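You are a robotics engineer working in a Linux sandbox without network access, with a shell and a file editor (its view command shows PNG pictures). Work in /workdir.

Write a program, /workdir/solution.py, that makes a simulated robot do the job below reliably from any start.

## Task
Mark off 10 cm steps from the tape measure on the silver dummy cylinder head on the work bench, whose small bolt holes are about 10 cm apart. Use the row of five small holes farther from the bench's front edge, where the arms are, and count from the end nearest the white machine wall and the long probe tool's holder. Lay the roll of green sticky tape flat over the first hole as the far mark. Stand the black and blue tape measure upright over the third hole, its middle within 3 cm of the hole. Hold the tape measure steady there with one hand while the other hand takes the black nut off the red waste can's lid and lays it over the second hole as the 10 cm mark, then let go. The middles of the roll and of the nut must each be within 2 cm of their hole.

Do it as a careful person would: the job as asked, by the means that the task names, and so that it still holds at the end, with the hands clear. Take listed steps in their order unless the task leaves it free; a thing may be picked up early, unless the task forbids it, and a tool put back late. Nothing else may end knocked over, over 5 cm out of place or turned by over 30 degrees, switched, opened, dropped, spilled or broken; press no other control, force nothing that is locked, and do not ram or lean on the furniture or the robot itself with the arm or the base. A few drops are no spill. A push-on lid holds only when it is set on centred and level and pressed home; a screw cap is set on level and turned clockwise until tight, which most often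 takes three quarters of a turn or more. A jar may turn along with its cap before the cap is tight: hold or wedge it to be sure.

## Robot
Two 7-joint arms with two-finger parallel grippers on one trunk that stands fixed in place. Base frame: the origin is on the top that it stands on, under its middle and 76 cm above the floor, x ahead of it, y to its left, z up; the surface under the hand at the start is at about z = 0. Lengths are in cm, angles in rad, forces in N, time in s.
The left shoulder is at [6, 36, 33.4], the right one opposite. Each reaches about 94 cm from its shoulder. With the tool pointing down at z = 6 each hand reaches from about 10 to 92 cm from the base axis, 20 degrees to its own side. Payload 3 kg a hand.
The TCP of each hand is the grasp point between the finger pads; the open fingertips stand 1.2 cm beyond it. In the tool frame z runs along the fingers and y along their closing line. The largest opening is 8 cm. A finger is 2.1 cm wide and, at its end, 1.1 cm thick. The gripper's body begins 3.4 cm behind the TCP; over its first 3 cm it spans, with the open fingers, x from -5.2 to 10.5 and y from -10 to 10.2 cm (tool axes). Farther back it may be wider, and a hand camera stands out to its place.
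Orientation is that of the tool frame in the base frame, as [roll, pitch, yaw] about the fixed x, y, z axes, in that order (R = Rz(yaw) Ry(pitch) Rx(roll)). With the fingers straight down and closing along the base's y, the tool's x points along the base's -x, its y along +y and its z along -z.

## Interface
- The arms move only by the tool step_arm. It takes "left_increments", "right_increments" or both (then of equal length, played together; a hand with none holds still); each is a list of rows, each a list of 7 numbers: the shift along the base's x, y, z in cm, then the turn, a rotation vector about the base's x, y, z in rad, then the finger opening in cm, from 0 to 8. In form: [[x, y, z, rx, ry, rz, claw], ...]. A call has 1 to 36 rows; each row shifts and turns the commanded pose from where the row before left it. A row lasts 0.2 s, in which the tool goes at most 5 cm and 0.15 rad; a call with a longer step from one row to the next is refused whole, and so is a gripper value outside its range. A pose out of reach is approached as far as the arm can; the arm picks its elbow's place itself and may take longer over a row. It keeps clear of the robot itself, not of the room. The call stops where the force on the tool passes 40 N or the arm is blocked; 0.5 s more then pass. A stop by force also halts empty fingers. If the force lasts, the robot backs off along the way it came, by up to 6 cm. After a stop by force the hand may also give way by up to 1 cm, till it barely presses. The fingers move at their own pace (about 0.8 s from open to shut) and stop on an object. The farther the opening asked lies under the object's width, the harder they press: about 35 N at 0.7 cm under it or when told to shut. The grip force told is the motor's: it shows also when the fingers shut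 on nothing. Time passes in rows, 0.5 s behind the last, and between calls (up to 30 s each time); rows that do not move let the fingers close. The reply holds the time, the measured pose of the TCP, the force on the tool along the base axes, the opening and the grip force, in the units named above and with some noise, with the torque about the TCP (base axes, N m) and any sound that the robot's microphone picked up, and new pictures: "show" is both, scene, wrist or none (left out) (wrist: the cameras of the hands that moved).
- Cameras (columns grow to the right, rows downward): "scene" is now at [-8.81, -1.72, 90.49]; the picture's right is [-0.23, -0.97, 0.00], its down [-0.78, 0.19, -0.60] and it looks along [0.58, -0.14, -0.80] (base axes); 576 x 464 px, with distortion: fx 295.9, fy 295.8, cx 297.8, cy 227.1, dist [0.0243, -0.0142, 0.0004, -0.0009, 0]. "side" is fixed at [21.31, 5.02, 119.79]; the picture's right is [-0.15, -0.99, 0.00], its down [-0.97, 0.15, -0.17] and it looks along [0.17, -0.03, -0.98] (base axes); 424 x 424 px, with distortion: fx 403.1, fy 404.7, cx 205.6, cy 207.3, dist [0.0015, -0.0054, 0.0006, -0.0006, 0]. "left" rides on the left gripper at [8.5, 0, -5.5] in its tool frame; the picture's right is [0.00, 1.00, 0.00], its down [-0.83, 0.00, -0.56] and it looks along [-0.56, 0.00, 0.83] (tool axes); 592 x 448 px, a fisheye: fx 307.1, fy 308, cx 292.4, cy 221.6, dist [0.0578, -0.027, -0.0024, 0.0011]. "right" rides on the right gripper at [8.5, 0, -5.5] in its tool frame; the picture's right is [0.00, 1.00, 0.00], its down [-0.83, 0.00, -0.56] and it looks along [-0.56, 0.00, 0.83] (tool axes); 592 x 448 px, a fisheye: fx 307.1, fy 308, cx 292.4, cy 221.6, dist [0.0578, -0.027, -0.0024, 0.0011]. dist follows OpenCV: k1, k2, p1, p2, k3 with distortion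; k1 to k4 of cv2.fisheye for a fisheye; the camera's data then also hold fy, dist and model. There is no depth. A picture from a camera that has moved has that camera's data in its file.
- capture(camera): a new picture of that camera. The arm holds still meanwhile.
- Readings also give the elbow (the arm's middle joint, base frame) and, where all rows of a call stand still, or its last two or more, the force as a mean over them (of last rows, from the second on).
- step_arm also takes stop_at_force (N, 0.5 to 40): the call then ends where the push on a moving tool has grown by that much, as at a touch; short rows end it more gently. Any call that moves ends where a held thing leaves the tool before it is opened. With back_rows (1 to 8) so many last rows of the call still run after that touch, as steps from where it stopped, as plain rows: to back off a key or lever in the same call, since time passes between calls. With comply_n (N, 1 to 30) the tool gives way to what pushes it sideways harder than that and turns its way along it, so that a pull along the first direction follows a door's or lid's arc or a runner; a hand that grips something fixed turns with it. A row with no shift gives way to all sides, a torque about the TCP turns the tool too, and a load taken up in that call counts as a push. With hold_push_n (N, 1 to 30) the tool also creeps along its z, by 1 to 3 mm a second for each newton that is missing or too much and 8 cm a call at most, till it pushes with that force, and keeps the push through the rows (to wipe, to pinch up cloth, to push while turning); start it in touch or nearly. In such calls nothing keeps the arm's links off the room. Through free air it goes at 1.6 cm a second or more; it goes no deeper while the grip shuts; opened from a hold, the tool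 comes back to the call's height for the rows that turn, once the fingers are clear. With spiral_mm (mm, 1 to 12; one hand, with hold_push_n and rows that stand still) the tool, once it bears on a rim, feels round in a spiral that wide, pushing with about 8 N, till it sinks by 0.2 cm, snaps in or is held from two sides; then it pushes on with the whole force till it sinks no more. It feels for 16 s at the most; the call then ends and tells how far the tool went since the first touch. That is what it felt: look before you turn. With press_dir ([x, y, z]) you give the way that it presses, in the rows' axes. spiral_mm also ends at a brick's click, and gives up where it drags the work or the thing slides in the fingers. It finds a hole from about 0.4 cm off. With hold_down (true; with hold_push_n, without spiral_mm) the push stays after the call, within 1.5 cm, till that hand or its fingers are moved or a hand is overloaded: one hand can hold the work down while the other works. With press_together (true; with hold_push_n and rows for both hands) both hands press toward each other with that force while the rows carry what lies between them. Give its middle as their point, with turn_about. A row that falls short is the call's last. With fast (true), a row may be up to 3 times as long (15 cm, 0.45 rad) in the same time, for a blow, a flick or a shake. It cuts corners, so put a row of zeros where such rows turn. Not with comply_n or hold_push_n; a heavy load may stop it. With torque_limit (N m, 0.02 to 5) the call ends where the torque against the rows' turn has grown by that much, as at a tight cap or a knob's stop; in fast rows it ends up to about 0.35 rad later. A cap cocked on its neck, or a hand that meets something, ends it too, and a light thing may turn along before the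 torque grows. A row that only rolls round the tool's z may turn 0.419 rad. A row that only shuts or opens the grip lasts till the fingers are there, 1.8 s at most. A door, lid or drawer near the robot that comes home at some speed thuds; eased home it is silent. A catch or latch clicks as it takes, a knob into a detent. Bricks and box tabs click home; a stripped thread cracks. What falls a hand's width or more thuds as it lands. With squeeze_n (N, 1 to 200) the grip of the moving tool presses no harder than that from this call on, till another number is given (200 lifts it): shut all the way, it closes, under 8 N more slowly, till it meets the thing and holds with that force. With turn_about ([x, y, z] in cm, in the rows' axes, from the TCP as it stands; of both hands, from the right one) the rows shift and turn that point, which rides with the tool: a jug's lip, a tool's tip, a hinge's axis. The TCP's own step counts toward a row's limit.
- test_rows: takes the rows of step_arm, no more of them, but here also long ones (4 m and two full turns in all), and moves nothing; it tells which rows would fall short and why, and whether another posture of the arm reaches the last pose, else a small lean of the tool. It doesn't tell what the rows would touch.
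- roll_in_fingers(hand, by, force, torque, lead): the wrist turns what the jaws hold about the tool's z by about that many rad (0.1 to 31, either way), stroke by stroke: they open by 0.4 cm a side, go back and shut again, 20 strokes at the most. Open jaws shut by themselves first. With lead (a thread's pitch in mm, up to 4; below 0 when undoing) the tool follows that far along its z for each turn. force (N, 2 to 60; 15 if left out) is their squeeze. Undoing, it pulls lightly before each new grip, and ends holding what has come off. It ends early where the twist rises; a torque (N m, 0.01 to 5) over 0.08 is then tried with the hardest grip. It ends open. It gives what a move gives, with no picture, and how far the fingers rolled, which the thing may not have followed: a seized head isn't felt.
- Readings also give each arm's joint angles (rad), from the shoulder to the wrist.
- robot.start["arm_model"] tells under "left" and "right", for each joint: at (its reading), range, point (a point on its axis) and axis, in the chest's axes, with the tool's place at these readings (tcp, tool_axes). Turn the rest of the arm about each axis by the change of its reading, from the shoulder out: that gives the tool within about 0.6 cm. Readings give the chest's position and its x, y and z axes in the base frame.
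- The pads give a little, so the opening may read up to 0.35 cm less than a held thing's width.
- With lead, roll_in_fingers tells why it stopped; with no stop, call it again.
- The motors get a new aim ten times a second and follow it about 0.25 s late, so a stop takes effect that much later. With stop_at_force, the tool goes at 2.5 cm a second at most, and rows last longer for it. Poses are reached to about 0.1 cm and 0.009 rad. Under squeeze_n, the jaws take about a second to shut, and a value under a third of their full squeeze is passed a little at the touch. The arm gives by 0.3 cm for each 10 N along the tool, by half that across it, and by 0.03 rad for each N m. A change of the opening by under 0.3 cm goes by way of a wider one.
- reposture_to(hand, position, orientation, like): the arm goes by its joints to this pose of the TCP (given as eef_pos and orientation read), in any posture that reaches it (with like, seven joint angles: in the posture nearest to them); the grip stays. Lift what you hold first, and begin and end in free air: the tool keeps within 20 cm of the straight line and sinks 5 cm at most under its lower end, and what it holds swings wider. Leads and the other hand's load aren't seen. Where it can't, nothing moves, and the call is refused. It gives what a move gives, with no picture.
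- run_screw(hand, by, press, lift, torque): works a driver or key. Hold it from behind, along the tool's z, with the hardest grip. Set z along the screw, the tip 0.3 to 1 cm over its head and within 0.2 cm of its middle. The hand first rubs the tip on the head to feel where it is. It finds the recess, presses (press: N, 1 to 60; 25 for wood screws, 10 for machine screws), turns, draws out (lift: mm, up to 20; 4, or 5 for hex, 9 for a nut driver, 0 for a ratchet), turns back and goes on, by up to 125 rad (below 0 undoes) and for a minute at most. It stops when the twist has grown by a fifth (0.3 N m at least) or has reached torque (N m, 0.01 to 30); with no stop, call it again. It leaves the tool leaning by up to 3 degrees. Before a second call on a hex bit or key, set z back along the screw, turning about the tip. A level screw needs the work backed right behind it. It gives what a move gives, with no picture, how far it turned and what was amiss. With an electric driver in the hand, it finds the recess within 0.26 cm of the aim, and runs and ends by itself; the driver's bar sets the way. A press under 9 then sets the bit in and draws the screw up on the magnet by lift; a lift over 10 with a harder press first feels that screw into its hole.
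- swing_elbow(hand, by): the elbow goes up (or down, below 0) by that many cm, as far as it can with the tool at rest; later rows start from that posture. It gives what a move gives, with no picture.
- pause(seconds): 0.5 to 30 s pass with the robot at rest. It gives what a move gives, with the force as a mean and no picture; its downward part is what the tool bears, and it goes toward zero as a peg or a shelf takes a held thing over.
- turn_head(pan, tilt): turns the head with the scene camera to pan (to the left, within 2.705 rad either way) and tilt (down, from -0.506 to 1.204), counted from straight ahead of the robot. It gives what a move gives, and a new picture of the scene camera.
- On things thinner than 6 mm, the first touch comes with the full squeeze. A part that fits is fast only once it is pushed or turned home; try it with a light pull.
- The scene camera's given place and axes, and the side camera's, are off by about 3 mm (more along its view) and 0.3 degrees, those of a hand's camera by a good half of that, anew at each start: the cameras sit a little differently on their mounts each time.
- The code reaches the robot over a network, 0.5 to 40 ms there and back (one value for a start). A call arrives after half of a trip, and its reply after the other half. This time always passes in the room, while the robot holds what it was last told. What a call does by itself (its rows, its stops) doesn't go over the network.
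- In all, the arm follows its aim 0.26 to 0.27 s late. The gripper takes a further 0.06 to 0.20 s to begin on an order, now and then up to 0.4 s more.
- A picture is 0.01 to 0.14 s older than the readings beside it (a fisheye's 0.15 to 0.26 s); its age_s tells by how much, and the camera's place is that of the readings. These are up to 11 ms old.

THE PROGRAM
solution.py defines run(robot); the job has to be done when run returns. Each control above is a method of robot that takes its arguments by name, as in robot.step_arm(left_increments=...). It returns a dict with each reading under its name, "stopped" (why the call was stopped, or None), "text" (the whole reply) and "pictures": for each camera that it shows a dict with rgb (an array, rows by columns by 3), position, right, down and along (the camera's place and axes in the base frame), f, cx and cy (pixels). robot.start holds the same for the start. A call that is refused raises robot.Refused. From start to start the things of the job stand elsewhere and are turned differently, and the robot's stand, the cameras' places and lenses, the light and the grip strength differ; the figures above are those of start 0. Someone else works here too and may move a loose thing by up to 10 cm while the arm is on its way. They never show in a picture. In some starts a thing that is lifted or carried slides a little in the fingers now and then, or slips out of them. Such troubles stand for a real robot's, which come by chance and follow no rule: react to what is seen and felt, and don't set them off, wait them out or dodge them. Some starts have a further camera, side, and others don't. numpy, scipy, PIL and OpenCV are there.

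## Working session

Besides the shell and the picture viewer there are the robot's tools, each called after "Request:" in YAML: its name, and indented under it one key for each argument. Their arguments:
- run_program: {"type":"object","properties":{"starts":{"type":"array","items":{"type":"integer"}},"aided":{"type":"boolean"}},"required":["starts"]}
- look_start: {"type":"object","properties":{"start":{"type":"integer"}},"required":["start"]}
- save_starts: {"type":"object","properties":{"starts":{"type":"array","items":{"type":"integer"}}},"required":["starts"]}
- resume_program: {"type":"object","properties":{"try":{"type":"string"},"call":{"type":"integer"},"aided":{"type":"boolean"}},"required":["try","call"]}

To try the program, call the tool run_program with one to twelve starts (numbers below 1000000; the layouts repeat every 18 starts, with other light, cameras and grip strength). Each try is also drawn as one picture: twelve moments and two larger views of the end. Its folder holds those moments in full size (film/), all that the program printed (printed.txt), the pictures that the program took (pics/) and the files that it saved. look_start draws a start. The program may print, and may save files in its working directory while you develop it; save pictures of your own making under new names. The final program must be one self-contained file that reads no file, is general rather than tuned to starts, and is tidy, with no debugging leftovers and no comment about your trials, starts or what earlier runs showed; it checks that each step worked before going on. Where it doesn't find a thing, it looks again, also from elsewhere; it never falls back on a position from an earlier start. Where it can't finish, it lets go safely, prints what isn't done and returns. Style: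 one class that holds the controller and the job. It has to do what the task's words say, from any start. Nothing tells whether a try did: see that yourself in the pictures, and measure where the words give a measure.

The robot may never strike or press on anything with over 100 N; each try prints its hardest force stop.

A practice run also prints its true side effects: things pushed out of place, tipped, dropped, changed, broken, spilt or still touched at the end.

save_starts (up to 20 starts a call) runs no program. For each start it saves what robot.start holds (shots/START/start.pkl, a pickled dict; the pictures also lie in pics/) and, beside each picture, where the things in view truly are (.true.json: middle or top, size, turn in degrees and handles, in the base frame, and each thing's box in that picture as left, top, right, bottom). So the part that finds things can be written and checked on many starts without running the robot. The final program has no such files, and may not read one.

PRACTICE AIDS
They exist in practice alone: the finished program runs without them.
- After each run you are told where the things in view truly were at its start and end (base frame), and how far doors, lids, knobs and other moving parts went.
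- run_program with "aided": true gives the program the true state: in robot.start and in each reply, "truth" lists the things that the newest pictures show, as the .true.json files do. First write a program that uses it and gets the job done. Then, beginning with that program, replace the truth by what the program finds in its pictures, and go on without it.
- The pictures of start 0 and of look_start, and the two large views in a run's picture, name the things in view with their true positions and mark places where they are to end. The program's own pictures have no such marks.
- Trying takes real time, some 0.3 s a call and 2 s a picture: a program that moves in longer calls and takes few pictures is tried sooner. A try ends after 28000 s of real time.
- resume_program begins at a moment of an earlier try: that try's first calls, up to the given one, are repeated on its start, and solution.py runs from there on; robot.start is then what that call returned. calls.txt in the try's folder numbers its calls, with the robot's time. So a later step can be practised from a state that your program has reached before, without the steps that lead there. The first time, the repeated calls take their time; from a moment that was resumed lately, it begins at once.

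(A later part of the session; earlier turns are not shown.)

Request:
run_program:
  starts: [72,73,74,75,76,77,78,79,80,81,82,83]

```text
start 72: the program ran to its end; ended at 357 s after 96 calls; force stops 0; side effects: none; picture: runs/024_start72/film.png
truly, at the start (base frame, cm): insulating tape middle [46.1, 14.3, 1.0], turned -45.0 degrees; dummy head on the bench middle [33.0, -31.7, 8.3], turned -90.0 degrees; tape measure middle [55.8, -15.9, 3.3], turned -90.0 degrees; black nut middle [46.1, 31.4, 26.4], turned -65.0 degrees; waste can lid middle [45.0, 32.7, 27.5], turned to -0.0 degrees (shut 0.0, open 98.0); probe tool slide switch middle [21.8, 9.7, 25.6], slid to 0.0 (shut 0.0, open 1.2); probe tool zero button middle [21.8, 5.3, 25.6], slid to -0.0 (shut 0.0, open 0.4); multi-probe tool middle [23.1, 18.5, 21.4], turned -90.0 degrees; red waste can middle [45.0, 33.2, 13.7], turned -90.0 degrees; right seat foot middle [22.0, 4.1, 13.0], slid to -0.0 (shut 0.0, open 0.3); steel dowel middle [63.8, -45.6, 0.6], turned -90.0 degrees; setting bar middle [48.0, -28.0, 0.8], turned -89.0 degrees; silver nut middle [55.0, -51.0, 0.8], turned -90.0 degrees; silver nut middle [58.6, -51.3, 0.8], turned -33.0 degrees; blue parts tray middle [57.0, -55.0, 2.0], turned -88.0 degrees; head bolt middle [40.0, -61.8, 7.7], turned 2.0 degrees
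truly, at the end (base frame, cm): insulating tape middle [37.8, -11.5, 12.4], turned -131.0 degrees; dummy head on the bench middle [33.0, -31.7, 8.3], turned -90.0 degrees; tape measure middle [37.7, -30.5, 14.7], turned -90.0 degrees; black nut middle [37.9, -21.3, 11.8], turned -90.0 degrees; waste can lid middle [45.0, 32.7, 27.5], turned to -0.0 degrees (shut 0.0, open 98.0); probe tool slide switch middle [21.8, 9.7, 25.6], slid to 0.0 (shut 0.0, open 1.2); probe tool zero button middle [21.8, 5.3, 25.6], slid to -0.0 (shut 0.0, open 0.4); multi-probe tool middle [23.1, 18.5, 21.4], turned -90.0 degrees; red waste can middle [45.0, 33.2, 13.7], turned -90.0 degrees; third probe middle [22.0, 18.5, 8.5], slid to -0.0 (shut 0.0, open 1.4); fourth probe middle [22.0, 8.9, 8.5], slid to -0.0 (shut 0.0, open 1.4); second probe middle [22.0, 28.1, 8.5], slid to -0.0 (shut 0.0, open 1.4); sponge middle [33.0, 14.0, 1.6]; setting bar middle [48.0, -28.0, 0.8], turned -89.0 degrees; steel oil pot middle [38.0, 4.0, 3.0], turned -90.0 degrees; fifth probe middle [22.0, -0.7, 8.5], slid to -0.0 (shut 0.0, open 1.4)
truly, parts that move: waste can lid turns from 0 (shut) to 98 (open) degrees: -0 at the start, -0 to -0 on the way, -0 at the end; probe tool slide switch slides from 0 (shut) to 12 (open) mm: 0 at the start, 0 to 0 on the way, 0 at the end; probe tool zero button slides from 0 (shut) to 4 (open) mm: -0 at the start, -0 to -0 on the way, -0 at the end; right seat foot slides from 0 (shut) to 3 (open) mm: -0 at the start, -0 to -0 on the way, -0 at the end; left seat foot slides from 0 (shut) to 3 (open) mm: -0 at the start, -0 to -0 on the way, -0 at the end; third probe slides from 0 (shut) to 14 (open) mm: -0 at the start, -0 to -0 on the way, -0 at the end;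 fourth probe slides from 0 (shut) to 14 (open) mm: -0 at the start, -0 to -0 on the way, -0 at the end; second probe slides from 0 (shut) to 14 (open) mm: -0 at the start, -0 to -0 on the way, -0 at the end
Done: the roll, the nut and the tape measure mark the first three holes.

start 73: the program ran to its end; ended at 355 s after 95 calls; force stops 0; side effects: none; picture: runs/024_start73/film.png
truly, at the start (base frame, cm): insulating tape middle [59.4, -1.2, 1.0], turned 159.0 degrees; dummy head on the bench middle [33.0, -31.7, 8.3], turned -90.0 degrees; tape measure middle [58.9, -19.3, 3.3], turned -90.0 degrees; black nut middle [48.1, 28.5, 26.4], turned -65.0 degrees; waste can lid middle [47.0, 29.8, 27.5], turned to -0.0 degrees (shut 0.0, open 98.0); probe tool zero button middle [21.8, 5.3, 25.6], slid to -0.0 (shut 0.0, open 0.4); probe tool slide switch middle [21.8, 9.7, 25.6], slid to 0.0 (shut 0.0, open 1.2); multi-probe tool middle [23.1, 18.5, 21.4], turned -90.0 degrees; setting bar middle [50.0, -30.9, 0.8], turned -89.0 degrees; right seat foot middle [22.0, 4.1, 13.0], slid to -0.0 (shut 0.0, open 0.3); red waste can middle [47.0, 30.3, 13.7], turned -90.0 degrees; steel oil pot middle [40.0, 1.1, 3.0], turned -90.0 degrees; fourth probe middle [22.0, 8.9, 8.5], slid to -0.0 (shut 0.0, open 1.4); fifth probe middle [22.0, -0.7, 8.5], slid to -0.0 (shut 0.0, open 1.4); sponge middle [35.0, 11.1, 1.6]; steel dowel middle [65.0, -41.9, 0.6], turned -90.0 degrees
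truly, at the end (base frame, cm): insulating tape middle [37.7, -11.6, 12.4], turned 163.0 degrees; dummy head on the bench middle [33.0, -31.7, 8.3], turned -90.0 degrees; tape measure middle [38.1, -31.1, 14.7], turned -89.0 degrees; black nut middle [37.9, -21.3, 11.8], turned -90.0 degrees; waste can lid middle [47.0, 29.8, 27.5], turned to -0.0 degrees (shut 0.0, open 98.0); probe tool slide switch middle [21.8, 9.7, 25.6], slid to 0.0 (shut 0.0, open 1.2); probe tool zero button middle [21.8, 5.3, 25.6], slid to -0.0 (shut 0.0, open 0.4); multi-probe tool middle [23.1, 18.5, 21.4], turned -90.0 degrees; red waste can middle [47.0, 30.3, 13.7], turned -90.0 degrees; third probe middle [22.0, 18.5, 8.5], slid to -0.0 (shut 0.0, open 1.4); fourth probe middle [22.0, 8.9, 8.5], slid to -0.0 (shut 0.0, open 1.4); second probe middle [22.0, 28.1, 8.5], slid to -0.0 (shut 0.0, open 1.4); sponge middle [35.0, 11.1, 1.6]; setting bar middle [50.0, -30.9, 0.8], turned -89.0 degrees; fifth probe middle [22.0, -0.7, 8.5], slid to -0.0 (shut 0.0, open 1.4); steel oil pot middle [40.0, 1.1, 3.0], turned -90.0 degrees
truly, parts that move: waste can lid turns from 0 (shut) to 98 (open) degrees: -0 at the start, -0 to -0 on the way, -0 at the end; probe tool zero button slides from 0 (shut) to 4 (open) mm: -0 at the start, -0 to -0 on the way, -0 at the end; probe tool slide switch slides from 0 (shut) to 12 (open) mm: 0 at the start, 0 to 0 on the way, 0 at the end; right seat foot slides from 0 (shut) to 3 (open) mm: -0 at the start, -0 to -0 on the way, -0 at the end; fourth probe slides from 0 (shut) to 14 (open) mm: -0 at the start, -0 to -0 on the way, -0 at the end; fifth probe slides from 0 (shut) to 14 (open) mm: -0 at the start, -0 to -0 on the way, -0 at the end; left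 seat foot slides from 0 (shut) to 3 (open) mm: -0 at the start, -0 to -0 on the way, -0 at the end; third probe slides from 0 (shut) to 14 (open) mm: -0 at the start, -0 to -0 on the way, -0 at the end
Done: the roll, the nut and the tape measure mark the first three holes.

start 74: the program ran to its end; ended at 368 s after 98 calls; force stops 0; side effects: none; picture: runs/024_start74/film.png
truly, at the start (base frame, cm): insulating tape middle [58.5, 20.6, 1.0], turned -125.0 degrees; dummy head on the bench middle [33.0, -21.7, 8.3], turned -90.0 degrees; tape measure middle [59.7, -29.4, 3.3], turned -90.0 degrees; black nut middle [46.2, 41.4, 26.4], turned -65.0 degrees; waste can lid middle [45.1, 42.7, 27.5], turned to -0.0 degrees (shut 0.0, open 98.0); probe tool slide switch middle [21.8, 19.7, 25.6], slid to 0.0 (shut 0.0, open 1.2); probe tool zero button middle [21.8, 15.3, 25.6], slid to -0.0 (shut 0.0, open 0.4); red waste can middle [45.1, 43.2, 13.7], turned -90.0 degrees; multi-probe tool middle [23.1, 28.5, 21.4], turned -90.0 degrees; setting bar middle [48.1, -18.0, 0.8], turned -89.0 degrees
truly, at the end (base frame, cm): insulating tape middle [37.7, -1.7, 12.4], turned -125.0 degrees; dummy head on the bench middle [33.0, -21.7, 8.3], turned -90.0 degrees; tape measure middle [37.7, -20.5, 14.7], turned -89.0 degrees; black nut middle [37.6, -10.9, 11.8], turned -91.0 degrees; probe tool zero button middle [21.8, 15.3, 25.6], slid to -0.0 (shut 0.0, open 0.4); probe tool slide switch middle [21.8, 19.7, 25.6], slid to 0.0 (shut 0.0, open 1.2); waste can lid middle [45.1, 42.7, 27.5], turned to -0.0 degrees (shut 0.0, open 98.0); multi-probe tool middle [23.1, 28.5, 21.4], turned -90.0 degrees; head bolt middle [40.0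, -51.8, 7.7], turned 2.0 degrees; head bolt middle [35.0, -51.8, 7.7], turned -21.0 degrees; head bolt middle [30.0, -51.8, 7.7], turned -44.0 degrees; fourth probe middle [22.0, 18.9, 8.5], slid to -0.0 (shut 0.0, open 1.4); fifth probe middle [22.0, 9.3, 8.5], slid to -0.0 (shut 0.0, open 1.4); steel oil pot middle [38.1, 14.0, 3.0], turned -90.0 degrees; head bolt middle [25.0, -51.8, 7.7], turned -67.0 degrees; third probe middle [22.0, 28.5, 8.5], slid to -0.0 (shut 0.0, open 1.4)
truly, parts that move: waste can lid turns from 0 (shut) to 98 (open) degrees: -0 at the start, -0 to -0 on the way, -0 at the end; probe tool slide switch slides from 0 (shut) to 12 (open) mm: 0 at the start, 0 to 0 on the way, 0 at the end; probe tool zero button slides from 0 (shut) to 4 (open) mm: -0 at the start, -0 to -0 on the way, -0 at the end; right seat foot slides from 0 (shut) to 3 (open) mm: -0 at the start, -0 to -0 on the way, -0 at the end; fourth probe slides from 0 (shut) to 14 (open) mm: -0 at the start, -0 to -0 on the way, -0 at the end; fifth probe slides from 0 (shut) to 14 (open) mm: -0 at the start, -0 to -0 on the way, -0 at the end; third probe slides from 0 (shut) to 14 (open) mm: -0 at the start, -0 to -0 on the way, -0 at the end; second probe slides from 0 (shut) to 14 (open) mm: -0 at the start, -0 to -0 on the way, -0 at the end
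Done: the roll, the nut and the tape measure mark the first three holes.

start 75: the program ran to its end; ended at 354 s after 96 calls; force stops 0; side effects: none; picture: runs/024_start75/film.png
truly, at the start (base frame, cm): insulating tape middle [55.2, 19.6, 1.0], turned 176.0 degrees; dummy head on the bench middle [33.0, -26.7, 8.3], turned -90.0 degrees; tape measure middle [55.2, -19.2, 3.3], turned -90.0 degrees; black nut middle [48.1, 35.0, 26.4], turned -65.0 degrees; waste can lid middle [47.0, 36.3, 27.5], turned to -0.0 degrees (shut 0.0, open 98.0); probe tool zero button middle [21.8, 10.3, 25.6], slid to -0.0 (shut 0.0, open 0.4); probe tool slide switch middle [21.8, 14.7, 25.6], slid to 0.0 (shut 0.0, open 1.2); multi-probe tool middle [23.1, 23.5, 21.4], turned -90.0 degrees; right seat foot middle [22.0, 9.1, 13.0], slid to -0.0 (shut 0.0, open 0.3); setting bar middle [50.0, -24.4, 0.8], turned -89.0 degrees; red waste can middle [47.0, 36.8, 13.7], turned -90.0 degrees; steel oil pot middle [40.0, 7.6, 3.0], turned -90.0 degrees; fourth probe middle [22.0, 13.9, 8.5], slid to -0.0 (shut 0.0, open 1.4); steel dowel middle [65.8, -37.6, 0.6], turned -90.0 degrees; fifth probe middle [22.0, 4.3, 8.5], slid to -0.0 (shut 0.0, open 1.4); sponge middle [35.0, 17.6, 1.6]
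truly, at the end (base frame, cm): insulating tape middle [37.7, -6.6, 12.4], turned -174.0 degrees; dummy head on the bench middle [33.0, -26.7, 8.3], turned -90.0 degrees; tape measure middle [37.4, -25.6, 14.7], turned -91.0 degrees; black nut middle [37.5, -15.8, 11.8], turned -90.0 degrees; probe tool slide switch middle [21.8, 14.7, 25.6], slid to 0.0 (shut 0.0, open 1.2); waste can lid middle [47.0, 36.3, 27.5], turned to -0.0 degrees (shut 0.0, open 98.0); probe tool zero button middle [21.8, 10.3, 25.6], slid to -0.0 (shut 0.0, open 0.4); multi-probe tool middle [23.1, 23.5, 21.4], turned -90.0 degrees; red waste can middle [47.0, 36.8, 13.7], turned -90.0 degrees; fourth probe middle [22.0, 13.9, 8.5], slid to -0.0 (shut 0.0, open 1.4); third probe middle [22.0, 23.5, 8.5], slid to -0.0 (shut 0.0, open 1.4); head bolt middle [40.0, -56.8, 7.7], turned 2.0 degrees; head bolt middle [35.0, -56.8, 7.7], turned -21.0 degrees; fifth probe middle [22.0, 4.3, 8.5], slid to -0.0 (shut 0.0, open 1.4); steel oil pot middle [40.0, 7.6, 3.0], turned -90.0 degrees; head bolt middle [30.0, -56.8, 7.7], turned -44.0 degrees
truly, parts that move: waste can lid turns from 0 (shut) to 98 (open) degrees: -0 at the start, -0 to -0 on the way, -0 at the end; probe tool zero button slides from 0 (shut) to 4 (open) mm: -0 at the start, -0 to -0 on the way, -0 at the end; probe tool slide switch slides from 0 (shut) to 12 (open) mm: 0 at the start, 0 to 0 on the way, 0 at the end; right seat foot slides from 0 (shut) to 3 (open) mm: -0 at the start, -0 to -0 on the way, -0 at the end; fourth probe slides from 0 (shut) to 14 (open) mm: -0 at the start, -0 to -0 on the way, -0 at the end; fifth probe slides from 0 (shut) to 14 (open) mm: -0 at the start, -0 to -0 on the way, -0 at the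 end; third probe slides from 0 (shut) to 14 (open) mm: -0 at the start, -0 to -0 on the way, -0 at the end; second probe slides from 0 (shut) to 14 (open) mm: -0 at the start, -0 to -0 on the way, -0 at the end
Done: the roll, the nut and the tape measure mark the first three holes.

start 76: the program ran to its end; ended at 471 s after 125 calls; force stops 0; side effects: none; picture: runs/024_start76/film.png
truly, at the start (base frame, cm): insulating tape middle [58.9, 10.0, 1.0], turned 79.0 degrees; dummy head on the bench middle [33.0, -21.7, 8.3], turned -90.0 degrees; tape measure middle [59.4, -12.9, 3.3], turned -90.0 degrees; black nut middle [48.1, 39.6, 26.4], turned -65.0 degrees; waste can lid middle [47.0, 40.9, 27.5], turned to -0.0 degrees (shut 0.0, open 98.0); probe tool slide switch middle [21.8, 19.7, 25.6], slid to 0.0 (shut 0.0, open 1.2); probe tool zero button middle [21.8, 15.3, 25.6], slid to -0.0 (shut 0.0, open 0.4); multi-probe tool middle [23.1, 28.5, 21.4], turned -90.0 degrees; red waste can middle [47.0, 41.4, 13.7], turned -90.0 degrees; head bolt middle [40.0, -51.8, 7.7], turned 2.0 degrees
truly, at the end (base frame, cm): insulating tape middle [37.6, -1.4, 12.4], turned 74.0 degrees; dummy head on the bench middle [33.0, -21.7, 8.3], turned -90.0 degrees; tape measure middle [37.6, -20.5, 14.7], turned -90.0 degrees; black nut middle [37.6, -10.9, 11.8], turned -90.0 degrees; probe tool zero button middle [21.8, 15.3, 25.6], slid to -0.0 (shut 0.0, open 0.4); probe tool slide switch middle [21.8, 19.7, 25.6], slid to 0.0 (shut 0.0, open 1.2); waste can lid middle [47.0, 40.9, 27.5], turned to -0.0 degrees (shut 0.0, open 98.0); multi-probe tool middle [23.1, 28.5, 21.4], turned -90.0 degrees; head bolt middle [40.0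, -51.8, 7.7], turned 2.0 degrees; head bolt middle [35.0, -51.8, 7.7], turned -21.0 degrees; head bolt middle [30.0, -51.8, 7.7], turned -44.0 degrees; fourth probe middle [22.0, 18.9, 8.5], slid to -0.0 (shut 0.0, open 1.4); fifth probe middle [22.0, 9.3, 8.5], slid to -0.0 (shut 0.0, open 1.4); steel oil pot middle [40.0, 12.2, 3.0], turned -90.0 degrees; red waste can middle [47.0, 41.4, 13.7], turned -90.0 degrees; head bolt middle [25.0, -51.8, 7.7], turned -67.0 degrees
truly, parts that move: waste can lid turns from 0 (shut) to 98 (open) degrees: -0 at the start, -0 to -0 on the way, -0 at the end; probe tool slide switch slides from 0 (shut) to 12 (open) mm: 0 at the start, 0 to 0 on the way, 0 at the end; probe tool zero button slides from 0 (shut) to 4 (open) mm: -0 at the start, -0 to -0 on the way, -0 at the end; right seat foot slides from 0 (shut) to 3 (open) mm: -0 at the start, -0 to -0 on the way, -0 at the end; fourth probe slides from 0 (shut) to 14 (open) mm: -0 at the start, -0 to -0 on the way, -0 at the end; fifth probe slides from 0 (shut) to 14 (open) mm: -0 at the start, -0 to -0 on the way, -0 at the end; third probe slides from 0 (shut) to 14 (open) mm: -0 at the start, -0 to -0 on the way, -0 at the end; second probe slides from 0 (shut) to 14 (open) mm: -0 at the start, -0 to -0 on the way, -0 at the end
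Trying again: the tape measure slipped out of the right hand.
Trying again: the tape measure slipped out of the right hand.
Done: the roll, the nut and the tape measure mark the first three holes.

start 77: the program ran to its end; ended at 351 s after 97 calls; force stops 0; side effects: none; picture: runs/024_start77/film.png
truly, at the start (base frame, cm): insulating tape middle [49.9, 15.2, 1.0], turned 120.0 degrees; dummy head on the bench middle [33.0, -26.7, 8.3], turned -90.0 degrees; tape measure middle [60.5, -13.4, 3.3], turned -90.0 degrees; black nut middle [48.1, 33.0, 26.4], turned -65.0 degrees; waste can lid middle [47.0, 34.3, 27.5], turned to -0.0 degrees (shut 0.0, open 98.0); probe tool zero button middle [21.8, 10.3, 25.6], slid to -0.0 (shut 0.0, open 0.4); probe tool slide switch middle [21.8, 14.7, 25.6], slid to 0.0 (shut 0.0, open 1.2); multi-probe tool middle [23.1, 23.5, 21.4], turned -90.0 degrees; red waste can middle [47.0, 34.8, 13.7], turned -90.0 degrees; right seat foot middle [22.0, 9.1, 13.0], slid to -0.0 (shut 0.0, open 0.3); setting bar middle [50.0, -26.4, 0.8], turned -89.0 degrees; steel oil pot middle [40.0, 5.6, 3.0], turned -90.0 degrees; fourth probe middle [22.0, 13.9, 8.5], slid to -0.0 (shut 0.0, open 1.4); fifth probe middle [22.0, 4.3, 8.5], slid to -0.0 (shut 0.0, open 1.4)
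truly, at the end (base frame, cm): insulating tape middle [37.8, -6.2, 12.4], turned 34.0 degrees; dummy head on the bench middle [33.0, -26.7, 8.3], turned -90.0 degrees; tape measure middle [37.5, -25.2, 14.7], turned -90.0 degrees; black nut middle [37.6, -15.8, 11.8], turned -89.0 degrees; waste can lid middle [47.0, 34.3, 27.5], turned to -0.0 degrees (shut 0.0, open 98.0); probe tool slide switch middle [21.8, 14.7, 25.6], slid to 0.0 (shut 0.0, open 1.2); probe tool zero button middle [21.8, 10.3, 25.6], slid to -0.0 (shut 0.0, open 0.4); multi-probe tool middle [23.1, 23.5, 21.4], turned -90.0 degrees; red waste can middle [47.0, 34.8, 13.7], turned -90.0 degrees; fourth probe middle [22.0, 13.9, 8.5], slid to -0.0 (shut 0.0, open 1.4); third probe middle [22.0, 23.5, 8.5], slid to -0.0 (shut 0.0, open 1.4); head bolt middle [40.0, -56.8, 7.7], turned 2.0 degrees; head bolt middle [35.0, -56.8, 7.7], turned -21.0 degrees; fifth probe middle [22.0, 4.3, 8.5], slid to -0.0 (shut 0.0, open 1.4); sponge middle [35.0, 15.6, 1.6]; head bolt middle [30.0, -56.8, 7.7], turned -44.0 degrees
truly, parts that move: waste can lid turns from 0 (shut) to 98 (open) degrees: -0 at the start, -0 to -0 on the way, -0 at the end; probe tool zero button slides from 0 (shut) to 4 (open) mm: -0 at the start, -0 to -0 on the way, -0 at the end; probe tool slide switch slides from 0 (shut) to 12 (open) mm: 0 at the start, 0 to 0 on the way, 0 at the end; right seat foot slides from 0 (shut) to 3 (open) mm: -0 at the start, -0 to -0 on the way, -0 at the end; fourth probe slides from 0 (shut) to 14 (open) mm: -0 at the start, -0 to -0 on the way, -0 at the end; fifth probe slides from 0 (shut) to 14 (open) mm: -0 at the start, -0 to -0 on the way, -0 at the end; third probe slides from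 0 (shut) to 14 (open) mm: -0 at the start, -0 to -0 on the way, -0 at the end; left seat foot slides from 0 (shut) to 3 (open) mm: -0 at the start, -0 to -0 on the way, -0 at the end
Done: the roll, the nut and the tape measure mark the first three holes.

start 78: the program ran to its end; ended at 411 s after 110 calls; force stops 0; side effects: none; picture: runs/024_start78/film.png
truly, at the start (base frame, cm): insulating tape middle [54.0, 7.7, 1.0], turned 48.0 degrees; dummy head on the bench middle [33.0, -26.7, 8.3], turned -90.0 degrees; tape measure middle [59.8, -11.1, 3.3], turned -90.0 degrees; black nut middle [48.1, 32.0, 26.4], turned -65.0 degrees; waste can lid middle [47.0, 33.3, 27.5], turned to -0.0 degrees (shut 0.0, open 98.0); probe tool slide switch middle [21.8, 14.7, 25.6], slid to 0.0 (shut 0.0, open 1.2); red waste can middle [47.0, 33.8, 13.7], turned -90.0 degrees; probe tool zero button middle [21.8, 10.3, 25.6], slid to -0.0 (shut 0.0, open 0.4); multi-probe tool middle [23.1, 23.5, 21.4], turned -90.0 degrees; setting bar middle [50.0, -27.4, 0.8], turned -89.0 degrees; steel dowel middle [65.0, -38.4, 0.6], turned -90.0 degrees; steel dowel middle [65.8, -40.6, 0.6], turned -90.0 degrees; steel dowel middle [65.0, -42.8, 0.6], turned -90.0 degrees; right seat foot middle [22.0, 9.1, 13.0], slid to -0.0 (shut 0.0, open 0.3); steel dowel middle [65.8, -45.0, 0.6], turned -90.0 degrees
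truly, at the end (base frame, cm): insulating tape middle [37.5, -6.4, 12.4], turned 63.0 degrees; dummy head on the bench middle [33.0, -26.7, 8.3], turned -90.0 degrees; tape measure middle [37.5, -25.6, 14.7], turned -89.0 degrees; black nut middle [37.5, -16.1, 11.8], turned -90.0 degrees; waste can lid middle [47.0, 33.3, 27.5], turned to -0.0 degrees (shut 0.0, open 98.0); probe tool slide switch middle [21.8, 14.7, 25.6], slid to 0.0 (shut 0.0, open 1.2); probe tool zero button middle [21.8, 10.3, 25.6], slid to -0.0 (shut 0.0, open 0.4); multi-probe tool middle [23.1, 23.5, 21.4], turned -90.0 degrees; red waste can middle [47.0, 33.8, 13.7], turned -90.0 degrees; fourth probe middle [22.0, 13.9, 8.5], slid to -0.0 (shut 0.0, open 1.4); third probe middle [22.0, 23.5, 8.5], slid to -0.0 (shut 0.0, open 1.4); head bolt middle [40.0, -56.8, 7.7], turned 2.0 degrees; head bolt middle [35.0, -56.8, 7.7], turned -21.0 degrees; fifth probe middle [22.0, 4.3, 8.5], slid to -0.0 (shut 0.0, open 1.4); head bolt middle [30.0, -56.8, 7.7], turned -44.0 degrees; sponge middle [35.0, 14.6, 1.6]
truly, parts that move: waste can lid turns from 0 (shut) to 98 (open) degrees: -0 at the start, -0 to -0 on the way, -0 at the end; probe tool slide switch slides from 0 (shut) to 12 (open) mm: 0 at the start, 0 to 0 on the way, 0 at the end; probe tool zero button slides from 0 (shut) to 4 (open) mm: -0 at the start, -0 to -0 on the way, -0 at the end; right seat foot slides from 0 (shut) to 3 (open) mm: -0 at the start, -0 to -0 on the way, -0 at the end; fourth probe slides from 0 (shut) to 14 (open) mm: -0 at the start, -0 to -0 on the way, -0 at the end; third probe slides from 0 (shut) to 14 (open) mm: -0 at the start, -0 to -0 on the way, -0 at the end; fifth probe slides from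 0 (shut) to 14 (open) mm: -0 at the start, -0 to -0 on the way, -0 at the end; left seat foot slides from 0 (shut) to 3 (open) mm: -0 at the start, -0 to -0 on the way, -0 at the end
Trying again: the tape measure slipped out of the right hand.
Done: the roll, the nut and the tape measure mark the first three holes.

start 79: the program ran to its end; ended at 375 s after 97 calls; force stops 0; side effects: none; picture: runs/024_start79/film.png
truly, at the start (base frame, cm): insulating tape middle [47.8, 16.3, 1.0], turned -79.0 degrees; dummy head on the bench middle [33.0, -26.7, 8.3], turned -90.0 degrees; tape measure middle [58.9, -31.1, 3.3], turned -90.0 degrees; black nut middle [48.1, 34.3, 26.4], turned -65.0 degrees; waste can lid middle [47.0, 35.6, 27.5], turned to -0.0 degrees (shut 0.0, open 98.0); probe tool slide switch middle [21.8, 14.7, 25.6], slid to 0.0 (shut 0.0, open 1.2); probe tool zero button middle [21.8, 10.3, 25.6], slid to -0.0 (shut 0.0, open 0.4); red waste can middle [47.0, 36.1, 13.7], turned -90.0 degrees; multi-probe tool middle [23.1, 23.5, 21.4], turned -90.0 degrees; steel oil pot middle [40.0, 7.0, 3.0], turned -90.0 degrees
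truly, at the end (base frame, cm): insulating tape middle [37.6, -6.5, 12.4], turned -157.0 degrees; dummy head on the bench middle [33.0, -26.7, 8.3], turned -90.0 degrees; tape measure middle [37.5, -25.7, 14.7], turned -90.0 degrees; black nut middle [37.5, -15.9, 11.8], turned -91.0 degrees; waste can lid middle [47.0, 35.6, 27.5], turned to -0.0 degrees (shut 0.0, open 98.0); probe tool slide switch middle [21.8, 14.7, 25.6], slid to 0.0 (shut 0.0, open 1.2); probe tool zero button middle [21.8, 10.3, 25.6], slid to -0.0 (shut 0.0, open 0.4); multi-probe tool middle [23.1, 23.5, 21.4], turned -90.0 degrees; red waste can middle [47.0, 36.1, 13.7], turned -90.0 degrees; fourth probe middle [22.0, 13.9, 8.5], slid to -0.0 (shut 0.0, open 1.4); third probe middle [22.0, 23.5, 8.5], slid to -0.0 (shut 0.0, open 1.4); head bolt middle [40.0, -56.8, 7.7], turned 2.0 degrees; head bolt middle [35.0, -56.8, 7.7], turned -21.0 degrees; fifth probe middle [22.0, 4.3, 8.5], slid to -0.0 (shut 0.0, open 1.4); steel oil pot middle [40.0, 7.0, 3.0], turned -90.0 degrees; head bolt middle [30.0, -56.8, 7.7], turned -44.0 degrees
truly, parts that move: waste can lid turns from 0 (shut) to 98 (open) degrees: -0 at the start, -0 to -0 on the way, -0 at the end; probe tool slide switch slides from 0 (shut) to 12 (open) mm: 0 at the start, 0 to 0 on the way, 0 at the end; probe tool zero button slides from 0 (shut) to 4 (open) mm: -0 at the start, -0 to -0 on the way, -0 at the end; fourth probe slides from 0 (shut) to 14 (open) mm: -0 at the start, -0 to -0 on the way, -0 at the end; third probe slides from 0 (shut) to 14 (open) mm: -0 at the start, -0 to -0 on the way, -0 at the end; fifth probe slides from 0 (shut) to 14 (open) mm: -0 at the start, -0 to -0 on the way, -0 at the end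; second probe slides from 0 (shut) to 14 (open) mm: -0 at the start, -0 to -0 on the way, -0 at the end; left seat foot slides from 0 (shut) to 3 (open) mm: -0 at the start, -0 to -0 on the way, -0 at the end
Done: the roll, the nut and the tape measure mark the first three holes.

start 80: the program ran to its end; ended at 420 s after 120 calls; force stops 0; side effects: none; picture: runs/024_start80/film.png
truly, at the start (base frame, cm): insulating tape middle [59.8, 5.1, 1.0], turned -94.0 degrees; dummy head on the bench middle [33.0, -26.7, 8.3], turned -90.0 degrees; tape measure middle [58.4, -37.2, 3.3], turned -90.0 degrees; black nut middle [48.1, 34.8, 26.4], turned -65.0 degrees; waste can lid middle [47.0, 36.1, 27.5], turned to -0.0 degrees (shut 0.0, open 98.0); probe tool zero button middle [21.8, 10.3, 25.6], slid to -0.0 (shut 0.0, open 0.4); probe tool slide switch middle [21.8, 14.7, 25.6], slid to 0.0 (shut 0.0, open 1.2); multi-probe tool middle [23.1, 23.5, 21.4], turned -90.0 degrees; right seat foot middle [22.0, 9.1, 13.0], slid to -0.0 (shut 0.0, open 0.3); red waste can middle [47.0, 36.6, 13.7], turned -90.0 degrees; steel oil pot middle [40.0, 7.4, 3.0], turned -90.0 degrees; fourth probe middle [22.0, 13.9, 8.5], slid to -0.0 (shut 0.0, open 1.4)
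truly, at the end (base frame, cm): insulating tape middle [37.7, -6.6, 12.4], turned -65.0 degrees; dummy head on the bench middle [33.0, -26.7, 8.3], turned -90.0 degrees; tape measure middle [37.7, -25.5, 14.7], turned -92.0 degrees; black nut middle [37.5, -16.3, 11.8], turned -90.0 degrees; probe tool slide switch middle [21.8, 14.7, 25.6], slid to 0.0 (shut 0.0, open 1.2); waste can lid middle [47.0, 36.1, 27.5], turned to -0.0 degrees (shut 0.0, open 98.0); probe tool zero button middle [21.8, 10.3, 25.6], slid to -0.0 (shut 0.0, open 0.4); multi-probe tool middle [23.1, 23.5, 21.4], turned -90.0 degrees; red waste can middle [47.0, 36.6, 13.7], turned -90.0 degrees; fourth probe middle [22.0, 13.9, 8.5], slid to -0.0 (shut 0.0, open 1.4); third probe middle [22.0, 23.5, 8.5], slid to -0.0 (shut 0.0, open 1.4); head bolt middle [40.0, -56.8, 7.7], turned 2.0 degrees; head bolt middle [35.0, -56.8, 7.7], turned -21.0 degrees; fifth probe middle [22.0, 4.3, 8.5], slid to -0.0 (shut 0.0, open 1.4); steel oil pot middle [40.0, 7.4, 3.0], turned -90.0 degrees; sponge middle [35.0, 17.4, 1.6]
truly, parts that move: waste can lid turns from 0 (shut) to 98 (open) degrees: -0 at the start, -0 to -0 on the way, -0 at the end; probe tool zero button slides from 0 (shut) to 4 (open) mm: -0 at the start, -0 to -0 on the way, -0 at the end; probe tool slide switch slides from 0 (shut) to 12 (open) mm: 0 at the start, 0 to 0 on the way, 0 at the end; right seat foot slides from 0 (shut) to 3 (open) mm: -0 at the start, -0 to -0 on the way, -0 at the end; fourth probe slides from 0 (shut) to 14 (open) mm: -0 at the start, -0 to -0 on the way, -0 at the end; third probe slides from 0 (shut) to 14 (open) mm: -0 at the start, -0 to -0 on the way, -0 at the end; fifth probe slides from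 0 (shut) to 14 (open) mm: -0 at the start, -0 to -0 on the way, -0 at the end; left seat foot slides from 0 (shut) to 3 (open) mm: -0 at the start, -0 to -0 on the way, -0 at the end
Done: the roll, the nut and the tape measure mark the first three holes.

start 81: the program ran to its end; ended at 357 s after 95 calls; force stops 0; side effects: none; picture: runs/024_start81/film.png
truly, at the start (base frame, cm): insulating tape middle [52.6, 10.0, 1.0], turned 68.0 degrees; dummy head on the bench middle [33.0, -26.7, 8.3], turned -90.0 degrees; tape measure middle [60.1, -38.0, 3.3], turned -90.0 degrees; black nut middle [48.1, 33.5, 26.4], turned -65.0 degrees; waste can lid middle [47.0, 34.8, 27.5], turned to -0.0 degrees (shut 0.0, open 98.0); probe tool zero button middle [21.8, 10.3, 25.6], slid to -0.0 (shut 0.0, open 0.4); probe tool slide switch middle [21.8, 14.7, 25.6], slid to 0.0 (shut 0.0, open 1.2); multi-probe tool middle [23.1, 23.5, 21.4], turned -90.0 degrees; steel dowel middle [65.0, -36.9, 0.6], turned -90.0 degrees; red waste can middle [47.0, 35.3, 13.7], turned -90.0 degrees; steel dowel middle [65.8, -39.1, 0.6], turned -90.0 degrees; steel dowel middle [65.0, -41.3, 0.6], turned -90.0 degrees; steel dowel middle [65.8, -43.5, 0.6], turned -90.0 degrees; setting bar middle [50.0, -25.9, 0.8], turned -89.0 degrees; right seat foot middle [22.0, 9.1, 13.0], slid to -0.0 (shut 0.0, open 0.3); silver nut middle [57.0, -48.9, 0.8], turned -90.0 degrees
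truly, at the end (base frame, cm): insulating tape middle [37.7, -6.2, 12.4], turned 80.0 degrees; dummy head on the bench middle [33.0, -26.7, 8.3], turned -90.0 degrees; tape measure middle [37.5, -25.3, 14.7], turned -91.0 degrees; black nut middle [37.7, -16.0, 11.8], turned -90.0 degrees; waste can lid middle [47.0, 34.8, 27.5], turned to -0.0 degrees (shut 0.0, open 98.0); probe tool slide switch middle [21.8, 14.7, 25.6], slid to 0.0 (shut 0.0, open 1.2); probe tool zero button middle [21.8, 10.3, 25.6], slid to -0.0 (shut 0.0, open 0.4); multi-probe tool middle [23.1, 23.5, 21.4], turned -90.0 degrees; red waste can middle [47.0, 35.3, 13.7], turned -90.0 degrees; fourth probe middle [22.0, 13.9, 8.5], slid to -0.0 (shut 0.0, open 1.4); third probe middle [22.0, 23.5, 8.5], slid to -0.0 (shut 0.0, open 1.4); head bolt middle [40.0, -56.8, 7.7], turned 2.0 degrees; head bolt middle [35.0, -56.8, 7.7], turned -21.0 degrees; fifth probe middle [22.0, 4.3, 8.5], slid to -0.0 (shut 0.0, open 1.4); head bolt middle [30.0, -56.8, 7.7], turned -44.0 degrees; sponge middle [35.0, 16.1, 1.6]
truly, parts that move: waste can lid turns from 0 (shut) to 98 (open) degrees: -0 at the start, -0 to -0 on the way, -0 at the end; probe tool zero button slides from 0 (shut) to 4 (open) mm: -0 at the start, -0 to -0 on the way, -0 at the end; probe tool slide switch slides from 0 (shut) to 12 (open) mm: 0 at the start, 0 to 0 on the way, 0 at the end; right seat foot slides from 0 (shut) to 3 (open) mm: -0 at the start, -0 to -0 on the way, -0 at the end; fourth probe slides from 0 (shut) to 14 (open) mm: -0 at the start, -0 to -0 on the way, -0 at the end; third probe slides from 0 (shut) to 14 (open) mm: -0 at the start, -0 to -0 on the way, -0 at the end; fifth probe slides from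 0 (shut) to 14 (open) mm: -0 at the start, -0 to -0 on the way, -0 at the end; left seat foot slides from 0 (shut) to 3 (open) mm: -0 at the start, -0 to -0 on the way, -0 at the end
Done: the roll, the nut and the tape measure mark the first three holes.

start 82: the program ran to its end; ended at 426 s after 119 calls; force stops 0; side effects: none; picture: runs/024_start82/film.png
truly, at the start (base frame, cm): insulating tape middle [52.8, 23.8, 1.0], turned -16.0 degrees; dummy head on the bench middle [33.0, -21.7, 8.3], turned -90.0 degrees; tape measure middle [58.8, -12.5, 3.3], turned -90.0 degrees; black nut middle [48.1, 38.7, 26.4], turned -65.0 degrees; waste can lid middle [47.0, 40.0, 27.5], turned to -0.0 degrees (shut 0.0, open 98.0); probe tool slide switch middle [21.8, 19.7, 25.6], slid to 0.0 (shut 0.0, open 1.2); probe tool zero button middle [21.8, 15.3, 25.6], slid to -0.0 (shut 0.0, open 0.4); multi-probe tool middle [23.1, 28.5, 21.4], turned -90.0 degrees; red waste can middle [47.0, 40.5, 13.7], turned -90.0 degrees; right seat foot middle [22.0, 14.1, 13.0], slid to -0.0 (shut 0.0, open 0.3); steel oil pot middle [40.0, 11.3, 3.0], turned -90.0 degrees; sponge middle [35.0, 21.3, 1.6]; fourth probe middle [22.0, 18.9, 8.5], slid to -0.0 (shut 0.0, open 1.4); third probe middle [22.0, 28.5, 8.5], slid to -0.0 (shut 0.0, open 1.4); fifth probe middle [22.0, 9.3, 8.5], slid to -0.0 (shut 0.0, open 1.4); setting bar middle [50.0, -20.7, 0.8], turned -89.0 degrees
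truly, at the end (base frame, cm): insulating tape middle [37.6, -1.6, 12.4], turned -19.0 degrees; dummy head on the bench middle [33.0, -21.7, 8.3], turned -90.0 degrees; tape measure middle [38.0, -20.9, 14.7], turned -89.0 degrees; black nut middle [37.8, -11.4, 11.8], turned -90.0 degrees; probe tool zero button middle [21.8, 15.3, 25.6], slid to -0.0 (shut 0.0, open 0.4); probe tool slide switch middle [21.8, 19.7, 25.6], slid to 0.0 (shut 0.0, open 1.2); waste can lid middle [47.0, 40.0, 27.5], turned to -0.0 degrees (shut 0.0, open 98.0); multi-probe tool middle [23.1, 28.5, 21.4], turned -90.0 degrees; head bolt middle [40.0, -51.8, 7.7], turned 2.0 degrees; head bolt middle [35.0, -51.8, 7.7], turned -21.0 degrees; head bolt middle [30.0, -51.8, 7.7], turned -44.0 degrees; fourth probe middle [22.0, 18.9, 8.5], slid to -0.0 (shut 0.0, open 1.4); fifth probe middle [22.0, 9.3, 8.5], slid to -0.0 (shut 0.0, open 1.4); red waste can middle [47.0, 40.5, 13.7], turned -90.0 degrees; head bolt middle [25.0, -51.8, 7.7], turned -67.0 degrees; steel oil pot middle [40.0, 11.3, 3.0], turned -90.0 degrees
truly, parts that move: waste can lid turns from 0 (shut) to 98 (open) degrees: -0 at the start, -0 to -0 on the way, -0 at the end; probe tool slide switch slides from 0 (shut) to 12 (open) mm: 0 at the start, 0 to 0 on the way, 0 at the end; probe tool zero button slides from 0 (shut) to 4 (open) mm: -0 at the start, -0 to -0 on the way, -0 at the end; right seat foot slides from 0 (shut) to 3 (open) mm: -0 at the start, -0 to -0 on the way, -0 at the end; fourth probe slides from 0 (shut) to 14 (open) mm: -0 at the start, -0 to -0 on the way, -0 at the end; third probe slides from 0 (shut) to 14 (open) mm: -0 at the start, -0 to -0 on the way, -0 at the end; fifth probe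 slides from 0 (shut) to 14 (open) mm: -0 at the start, -0 to -0 on the way, -0 at the end; second probe slides from 0 (shut) to 14 (open) mm: -0 at the start, -0 to -0 on the way, -0 at the end
Trying again: the roll slipped out of the right hand.
Done: the roll, the nut and the tape measure mark the first three holes.

start 83: the program ran to its end; ended at 431 s after 115 calls; force stops 0; side effects: none; picture: runs/024_start83/film.png
truly, at the start (base frame, cm): insulating tape middle [52.9, 6.1, 1.0], turned 102.0 degrees; dummy head on the bench middle [33.0, -26.7, 8.3], turned -90.0 degrees; tape measure middle [56.5, -37.6, 3.3], turned -90.0 degrees; black nut middle [48.1, 32.8, 26.4], turned -65.0 degrees; waste can lid middle [47.0, 34.1, 27.5], turned to -0.0 degrees (shut 0.0, open 98.0); probe tool zero button middle [21.8, 10.3, 25.6], slid to -0.0 (shut 0.0, open 0.4); probe tool slide switch middle [21.8, 14.7, 25.6], slid to 0.0 (shut 0.0, open 1.2); multi-probe tool middle [23.1, 23.5, 21.4], turned -90.0 degrees; head bolt middle [40.0, -56.8, 7.7], turned 2.0 degrees; head bolt middle [35.0, -56.8, 7.7], turned -21.0 degrees; head bolt middle [30.0, -56.8, 7.7], turned -44.0 degrees; right seat foot middle [22.0, 9.1, 13.0], slid to -0.0 (shut 0.0, open 0.3); red waste can middle [47.0, 34.6, 13.7], turned -90.0 degrees; setting bar middle [50.0, -26.6, 0.8], turned -89.0 degrees; head bolt middle [25.0, -56.8, 7.7], turned -67.0 degrees; silver nut middle [57.0, -49.6, 0.8], turned -90.0 degrees
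truly, at the end (base frame, cm): insulating tape middle [37.9, -6.5, 12.4], turned 86.0 degrees; dummy head on the bench middle [33.0, -26.7, 8.3], turned -90.0 degrees; tape measure middle [37.5, -25.6, 14.7], turned -90.0 degrees; black nut middle [37.9, -16.2, 11.8], turned -90.0 degrees; waste can lid middle [47.0, 34.1, 27.5], turned to -0.0 degrees (shut 0.0, open 98.0); probe tool slide switch middle [21.8, 14.7, 25.6], slid to 0.0 (shut 0.0, open 1.2); probe tool zero button middle [21.8, 10.3, 25.6], slid to -0.0 (shut 0.0, open 0.4); multi-probe tool middle [23.1, 23.5, 21.4], turned -90.0 degrees; red waste can middle [47.0, 34.6, 13.7], turned -90.0 degrees; fourth probe middle [22.0, 13.9, 8.5], slid to -0.0 (shut 0.0, open 1.4); third probe middle [22.0, 23.5, 8.5], slid to -0.0 (shut 0.0, open 1.4); head bolt middle [40.0, -56.8, 7.7], turned 2.0 degrees; head bolt middle [35.0, -56.8, 7.7], turned -21.0 degrees; fifth probe middle [22.0, 4.3, 8.5], slid to -0.0 (shut 0.0, open 1.4); sponge middle [35.0, 15.4, 1.6]; head bolt middle [30.0, -56.8, 7.7], turned -44.0 degrees
truly, parts that move: waste can lid turns from 0 (shut) to 98 (open) degrees: -0 at the start, -0 to -0 on the way, -0 at the end; probe tool zero button slides from 0 (shut) to 4 (open) mm: -0 at the start, -0 to -0 on the way, -0 at the end; probe tool slide switch slides from 0 (shut) to 12 (open) mm: 0 at the start, 0 to 0 on the way, 0 at the end; right seat foot slides from 0 (shut) to 3 (open) mm: -0 at the start, -0 to -0 on the way, -0 at the end; fourth probe slides from 0 (shut) to 14 (open) mm: -0 at the start, -0 to -0 on the way, -0 at the end; third probe slides from 0 (shut) to 14 (open) mm: -0 at the start, -0 to -0 on the way, -0 at the end; fifth probe slides from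 0 (shut) to 14 (open) mm: -0 at the start, -0 to -0 on the way, -0 at the end; left seat foot slides from 0 (shut) to 3 (open) mm: -0 at the start, -0 to -0 on the way, -0 at the end
Trying again: the tape measure slipped out of the right hand.
Done: the roll, the nut and the tape measure mark the first three holes.
```

```bash
cd /workdir && cat > ends2.py <<'E'
import numpy as np
D=[(72,-31.7,(37.8,-11.5),(37.7,-30.5),(37.9,-21.3)),(73,-31.7,(37.7,-11.6),(38.1,-31.1),(37.9,-21.3)),(74,-21.7,(37.7,-1.7),(37.7,-20.5),(37.6,-10.9)),
(75,-26.7,(37.7,-6.6),(37.4,-25.6),(37.5,-15.8)),(76,-21.7,(37.6,-1.4),(37.6,-20.5),(37.6,-10.9)),(77,-26.7,(37.8,-6.2),(37.5,-25.2),(37.6,-15.8)),
(78,-26.7,(37.5,-6.4),(37.5,-25.6),(37.5,-16.1)),(79,-26.7,(37.6,-6.5),(37.5,-25.7),(37.5,-15.9)),(80,-26.7,(37.7,-6.6),(37.7,-25.5),(37.5,-16.3)),
(81,-26.7,(37.7,-6.2),(37.5,-25.3),(37.7,-16.0)),(82,-21.7,(37.6,-1.6),(38.0,-20.9),(37.8,-11.4)),(83,-26.7,(37.9,-6.5),(37.5,-25.6),(37.9,-16.2))]
for s,h,*P in D: print(s,*['%.2f'%np.hypot(p[0]-37.5,p[1]-(h+20.3-9.55*k)) for p,k in zip(P,(0,2,1))])
E
python3 ends2.py; ls runs/024_start76; for s in 76 78 82 83; do echo == $s; grep -n -i -E "thud|sound|slid|left the|leaves" runs/024_start$s/calls.txt | head; done; cmp solution.py final_v7.py && echo same
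```

```text
72 0.32 0.20 0.53
73 0.28 0.85 0.53
74 0.36 0.20 0.11
75 0.28 0.14 0.15
76 0.10 0.10 0.11
77 0.36 0.30 0.18
78 0.00 0.10 0.15
79 0.14 0.20 0.05
80 0.28 0.20 0.35
81 0.28 0.20 0.21
82 0.22 0.64 0.54
83 0.41 0.10 0.47
calls.txt
film
film.png
pics
printed.txt
solution.py
== 76
== 78
== 82
== 83
same
```

View /workdir/runs/024_start76/film.png

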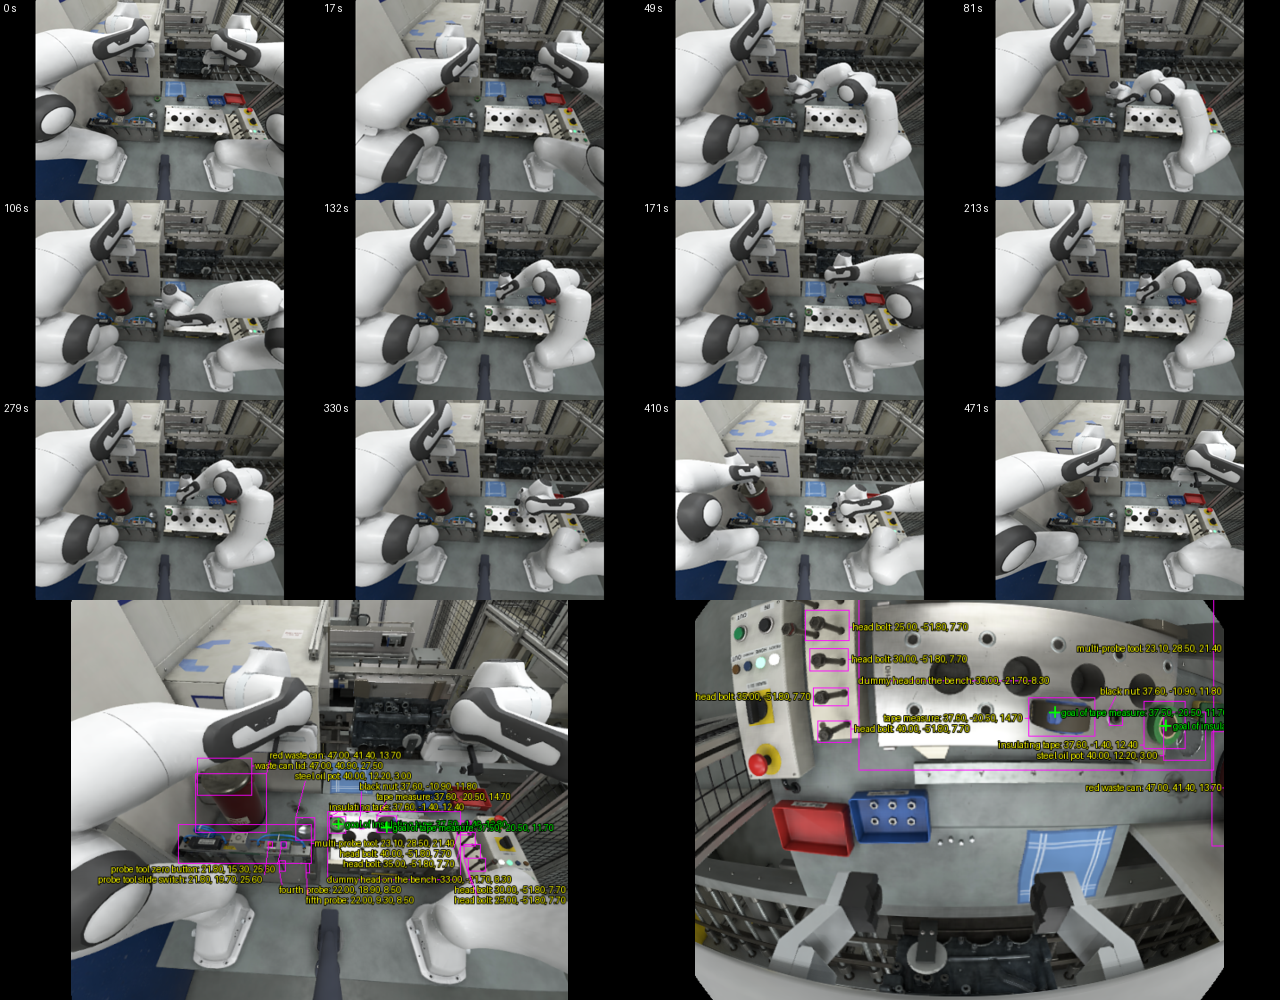

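```bash
cd /workdir && tail -30 runs/024_start72/calls.txt | cut -c1-220; ls runs/024_start72/pics | tail -8; python3 - <<'E'
import glob
from PIL import Image, ImageDraw
W,H=444,336
m=Image.new('RGB',(W*4,H*3))
for i,s in enumerate(range(72,84)):
    f=sorted(glob.glob(f'runs/024_start{s}/pics/*right.png'))[-1]
    im=Image.open(f).convert('RGB').resize((W,H)); ImageDraw.Draw(im).text((200,5),str(s),fill=(255,255,0))
    m.paste(im,(i%4*W,i//4*H))
m.save('v/end024.png')
E
```

```text
67 250.0 s step_arm
68 252.0 s step_arm
69 255.2 s step_arm
70 256.6 s step_arm
71 257.9 s step_arm
72 259.2 s step_arm
73 260.6 s step_arm
74 262.6 s step_arm
75 264.1 s step_arm
76 266.2 s step_arm
77 267.5 s step_arm
78 268.9 s step_arm
79 296.4 s test_rows
80 304.1 s step_arm
81 308.5 s step_arm
82 310.2 s step_arm
83 313.3 s step_arm
84 314.5 s step_arm
85 315.8 s step_arm
86 318.8 s step_arm
87 318.8 s capture
88 321.8 s test_rows
89 328.7 s step_arm
90 330.3 s step_arm
91 333.2 s step_arm
92 333.7 s test_rows
93 340.7 s step_arm
94 340.7 s capture
95 353.0 s test_rows
96 357.0 s step_arm
087_left.json
087_left.png
089_left.json
089_left.png
114_left.json
114_left.png
122_right.json
122_right.png
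```

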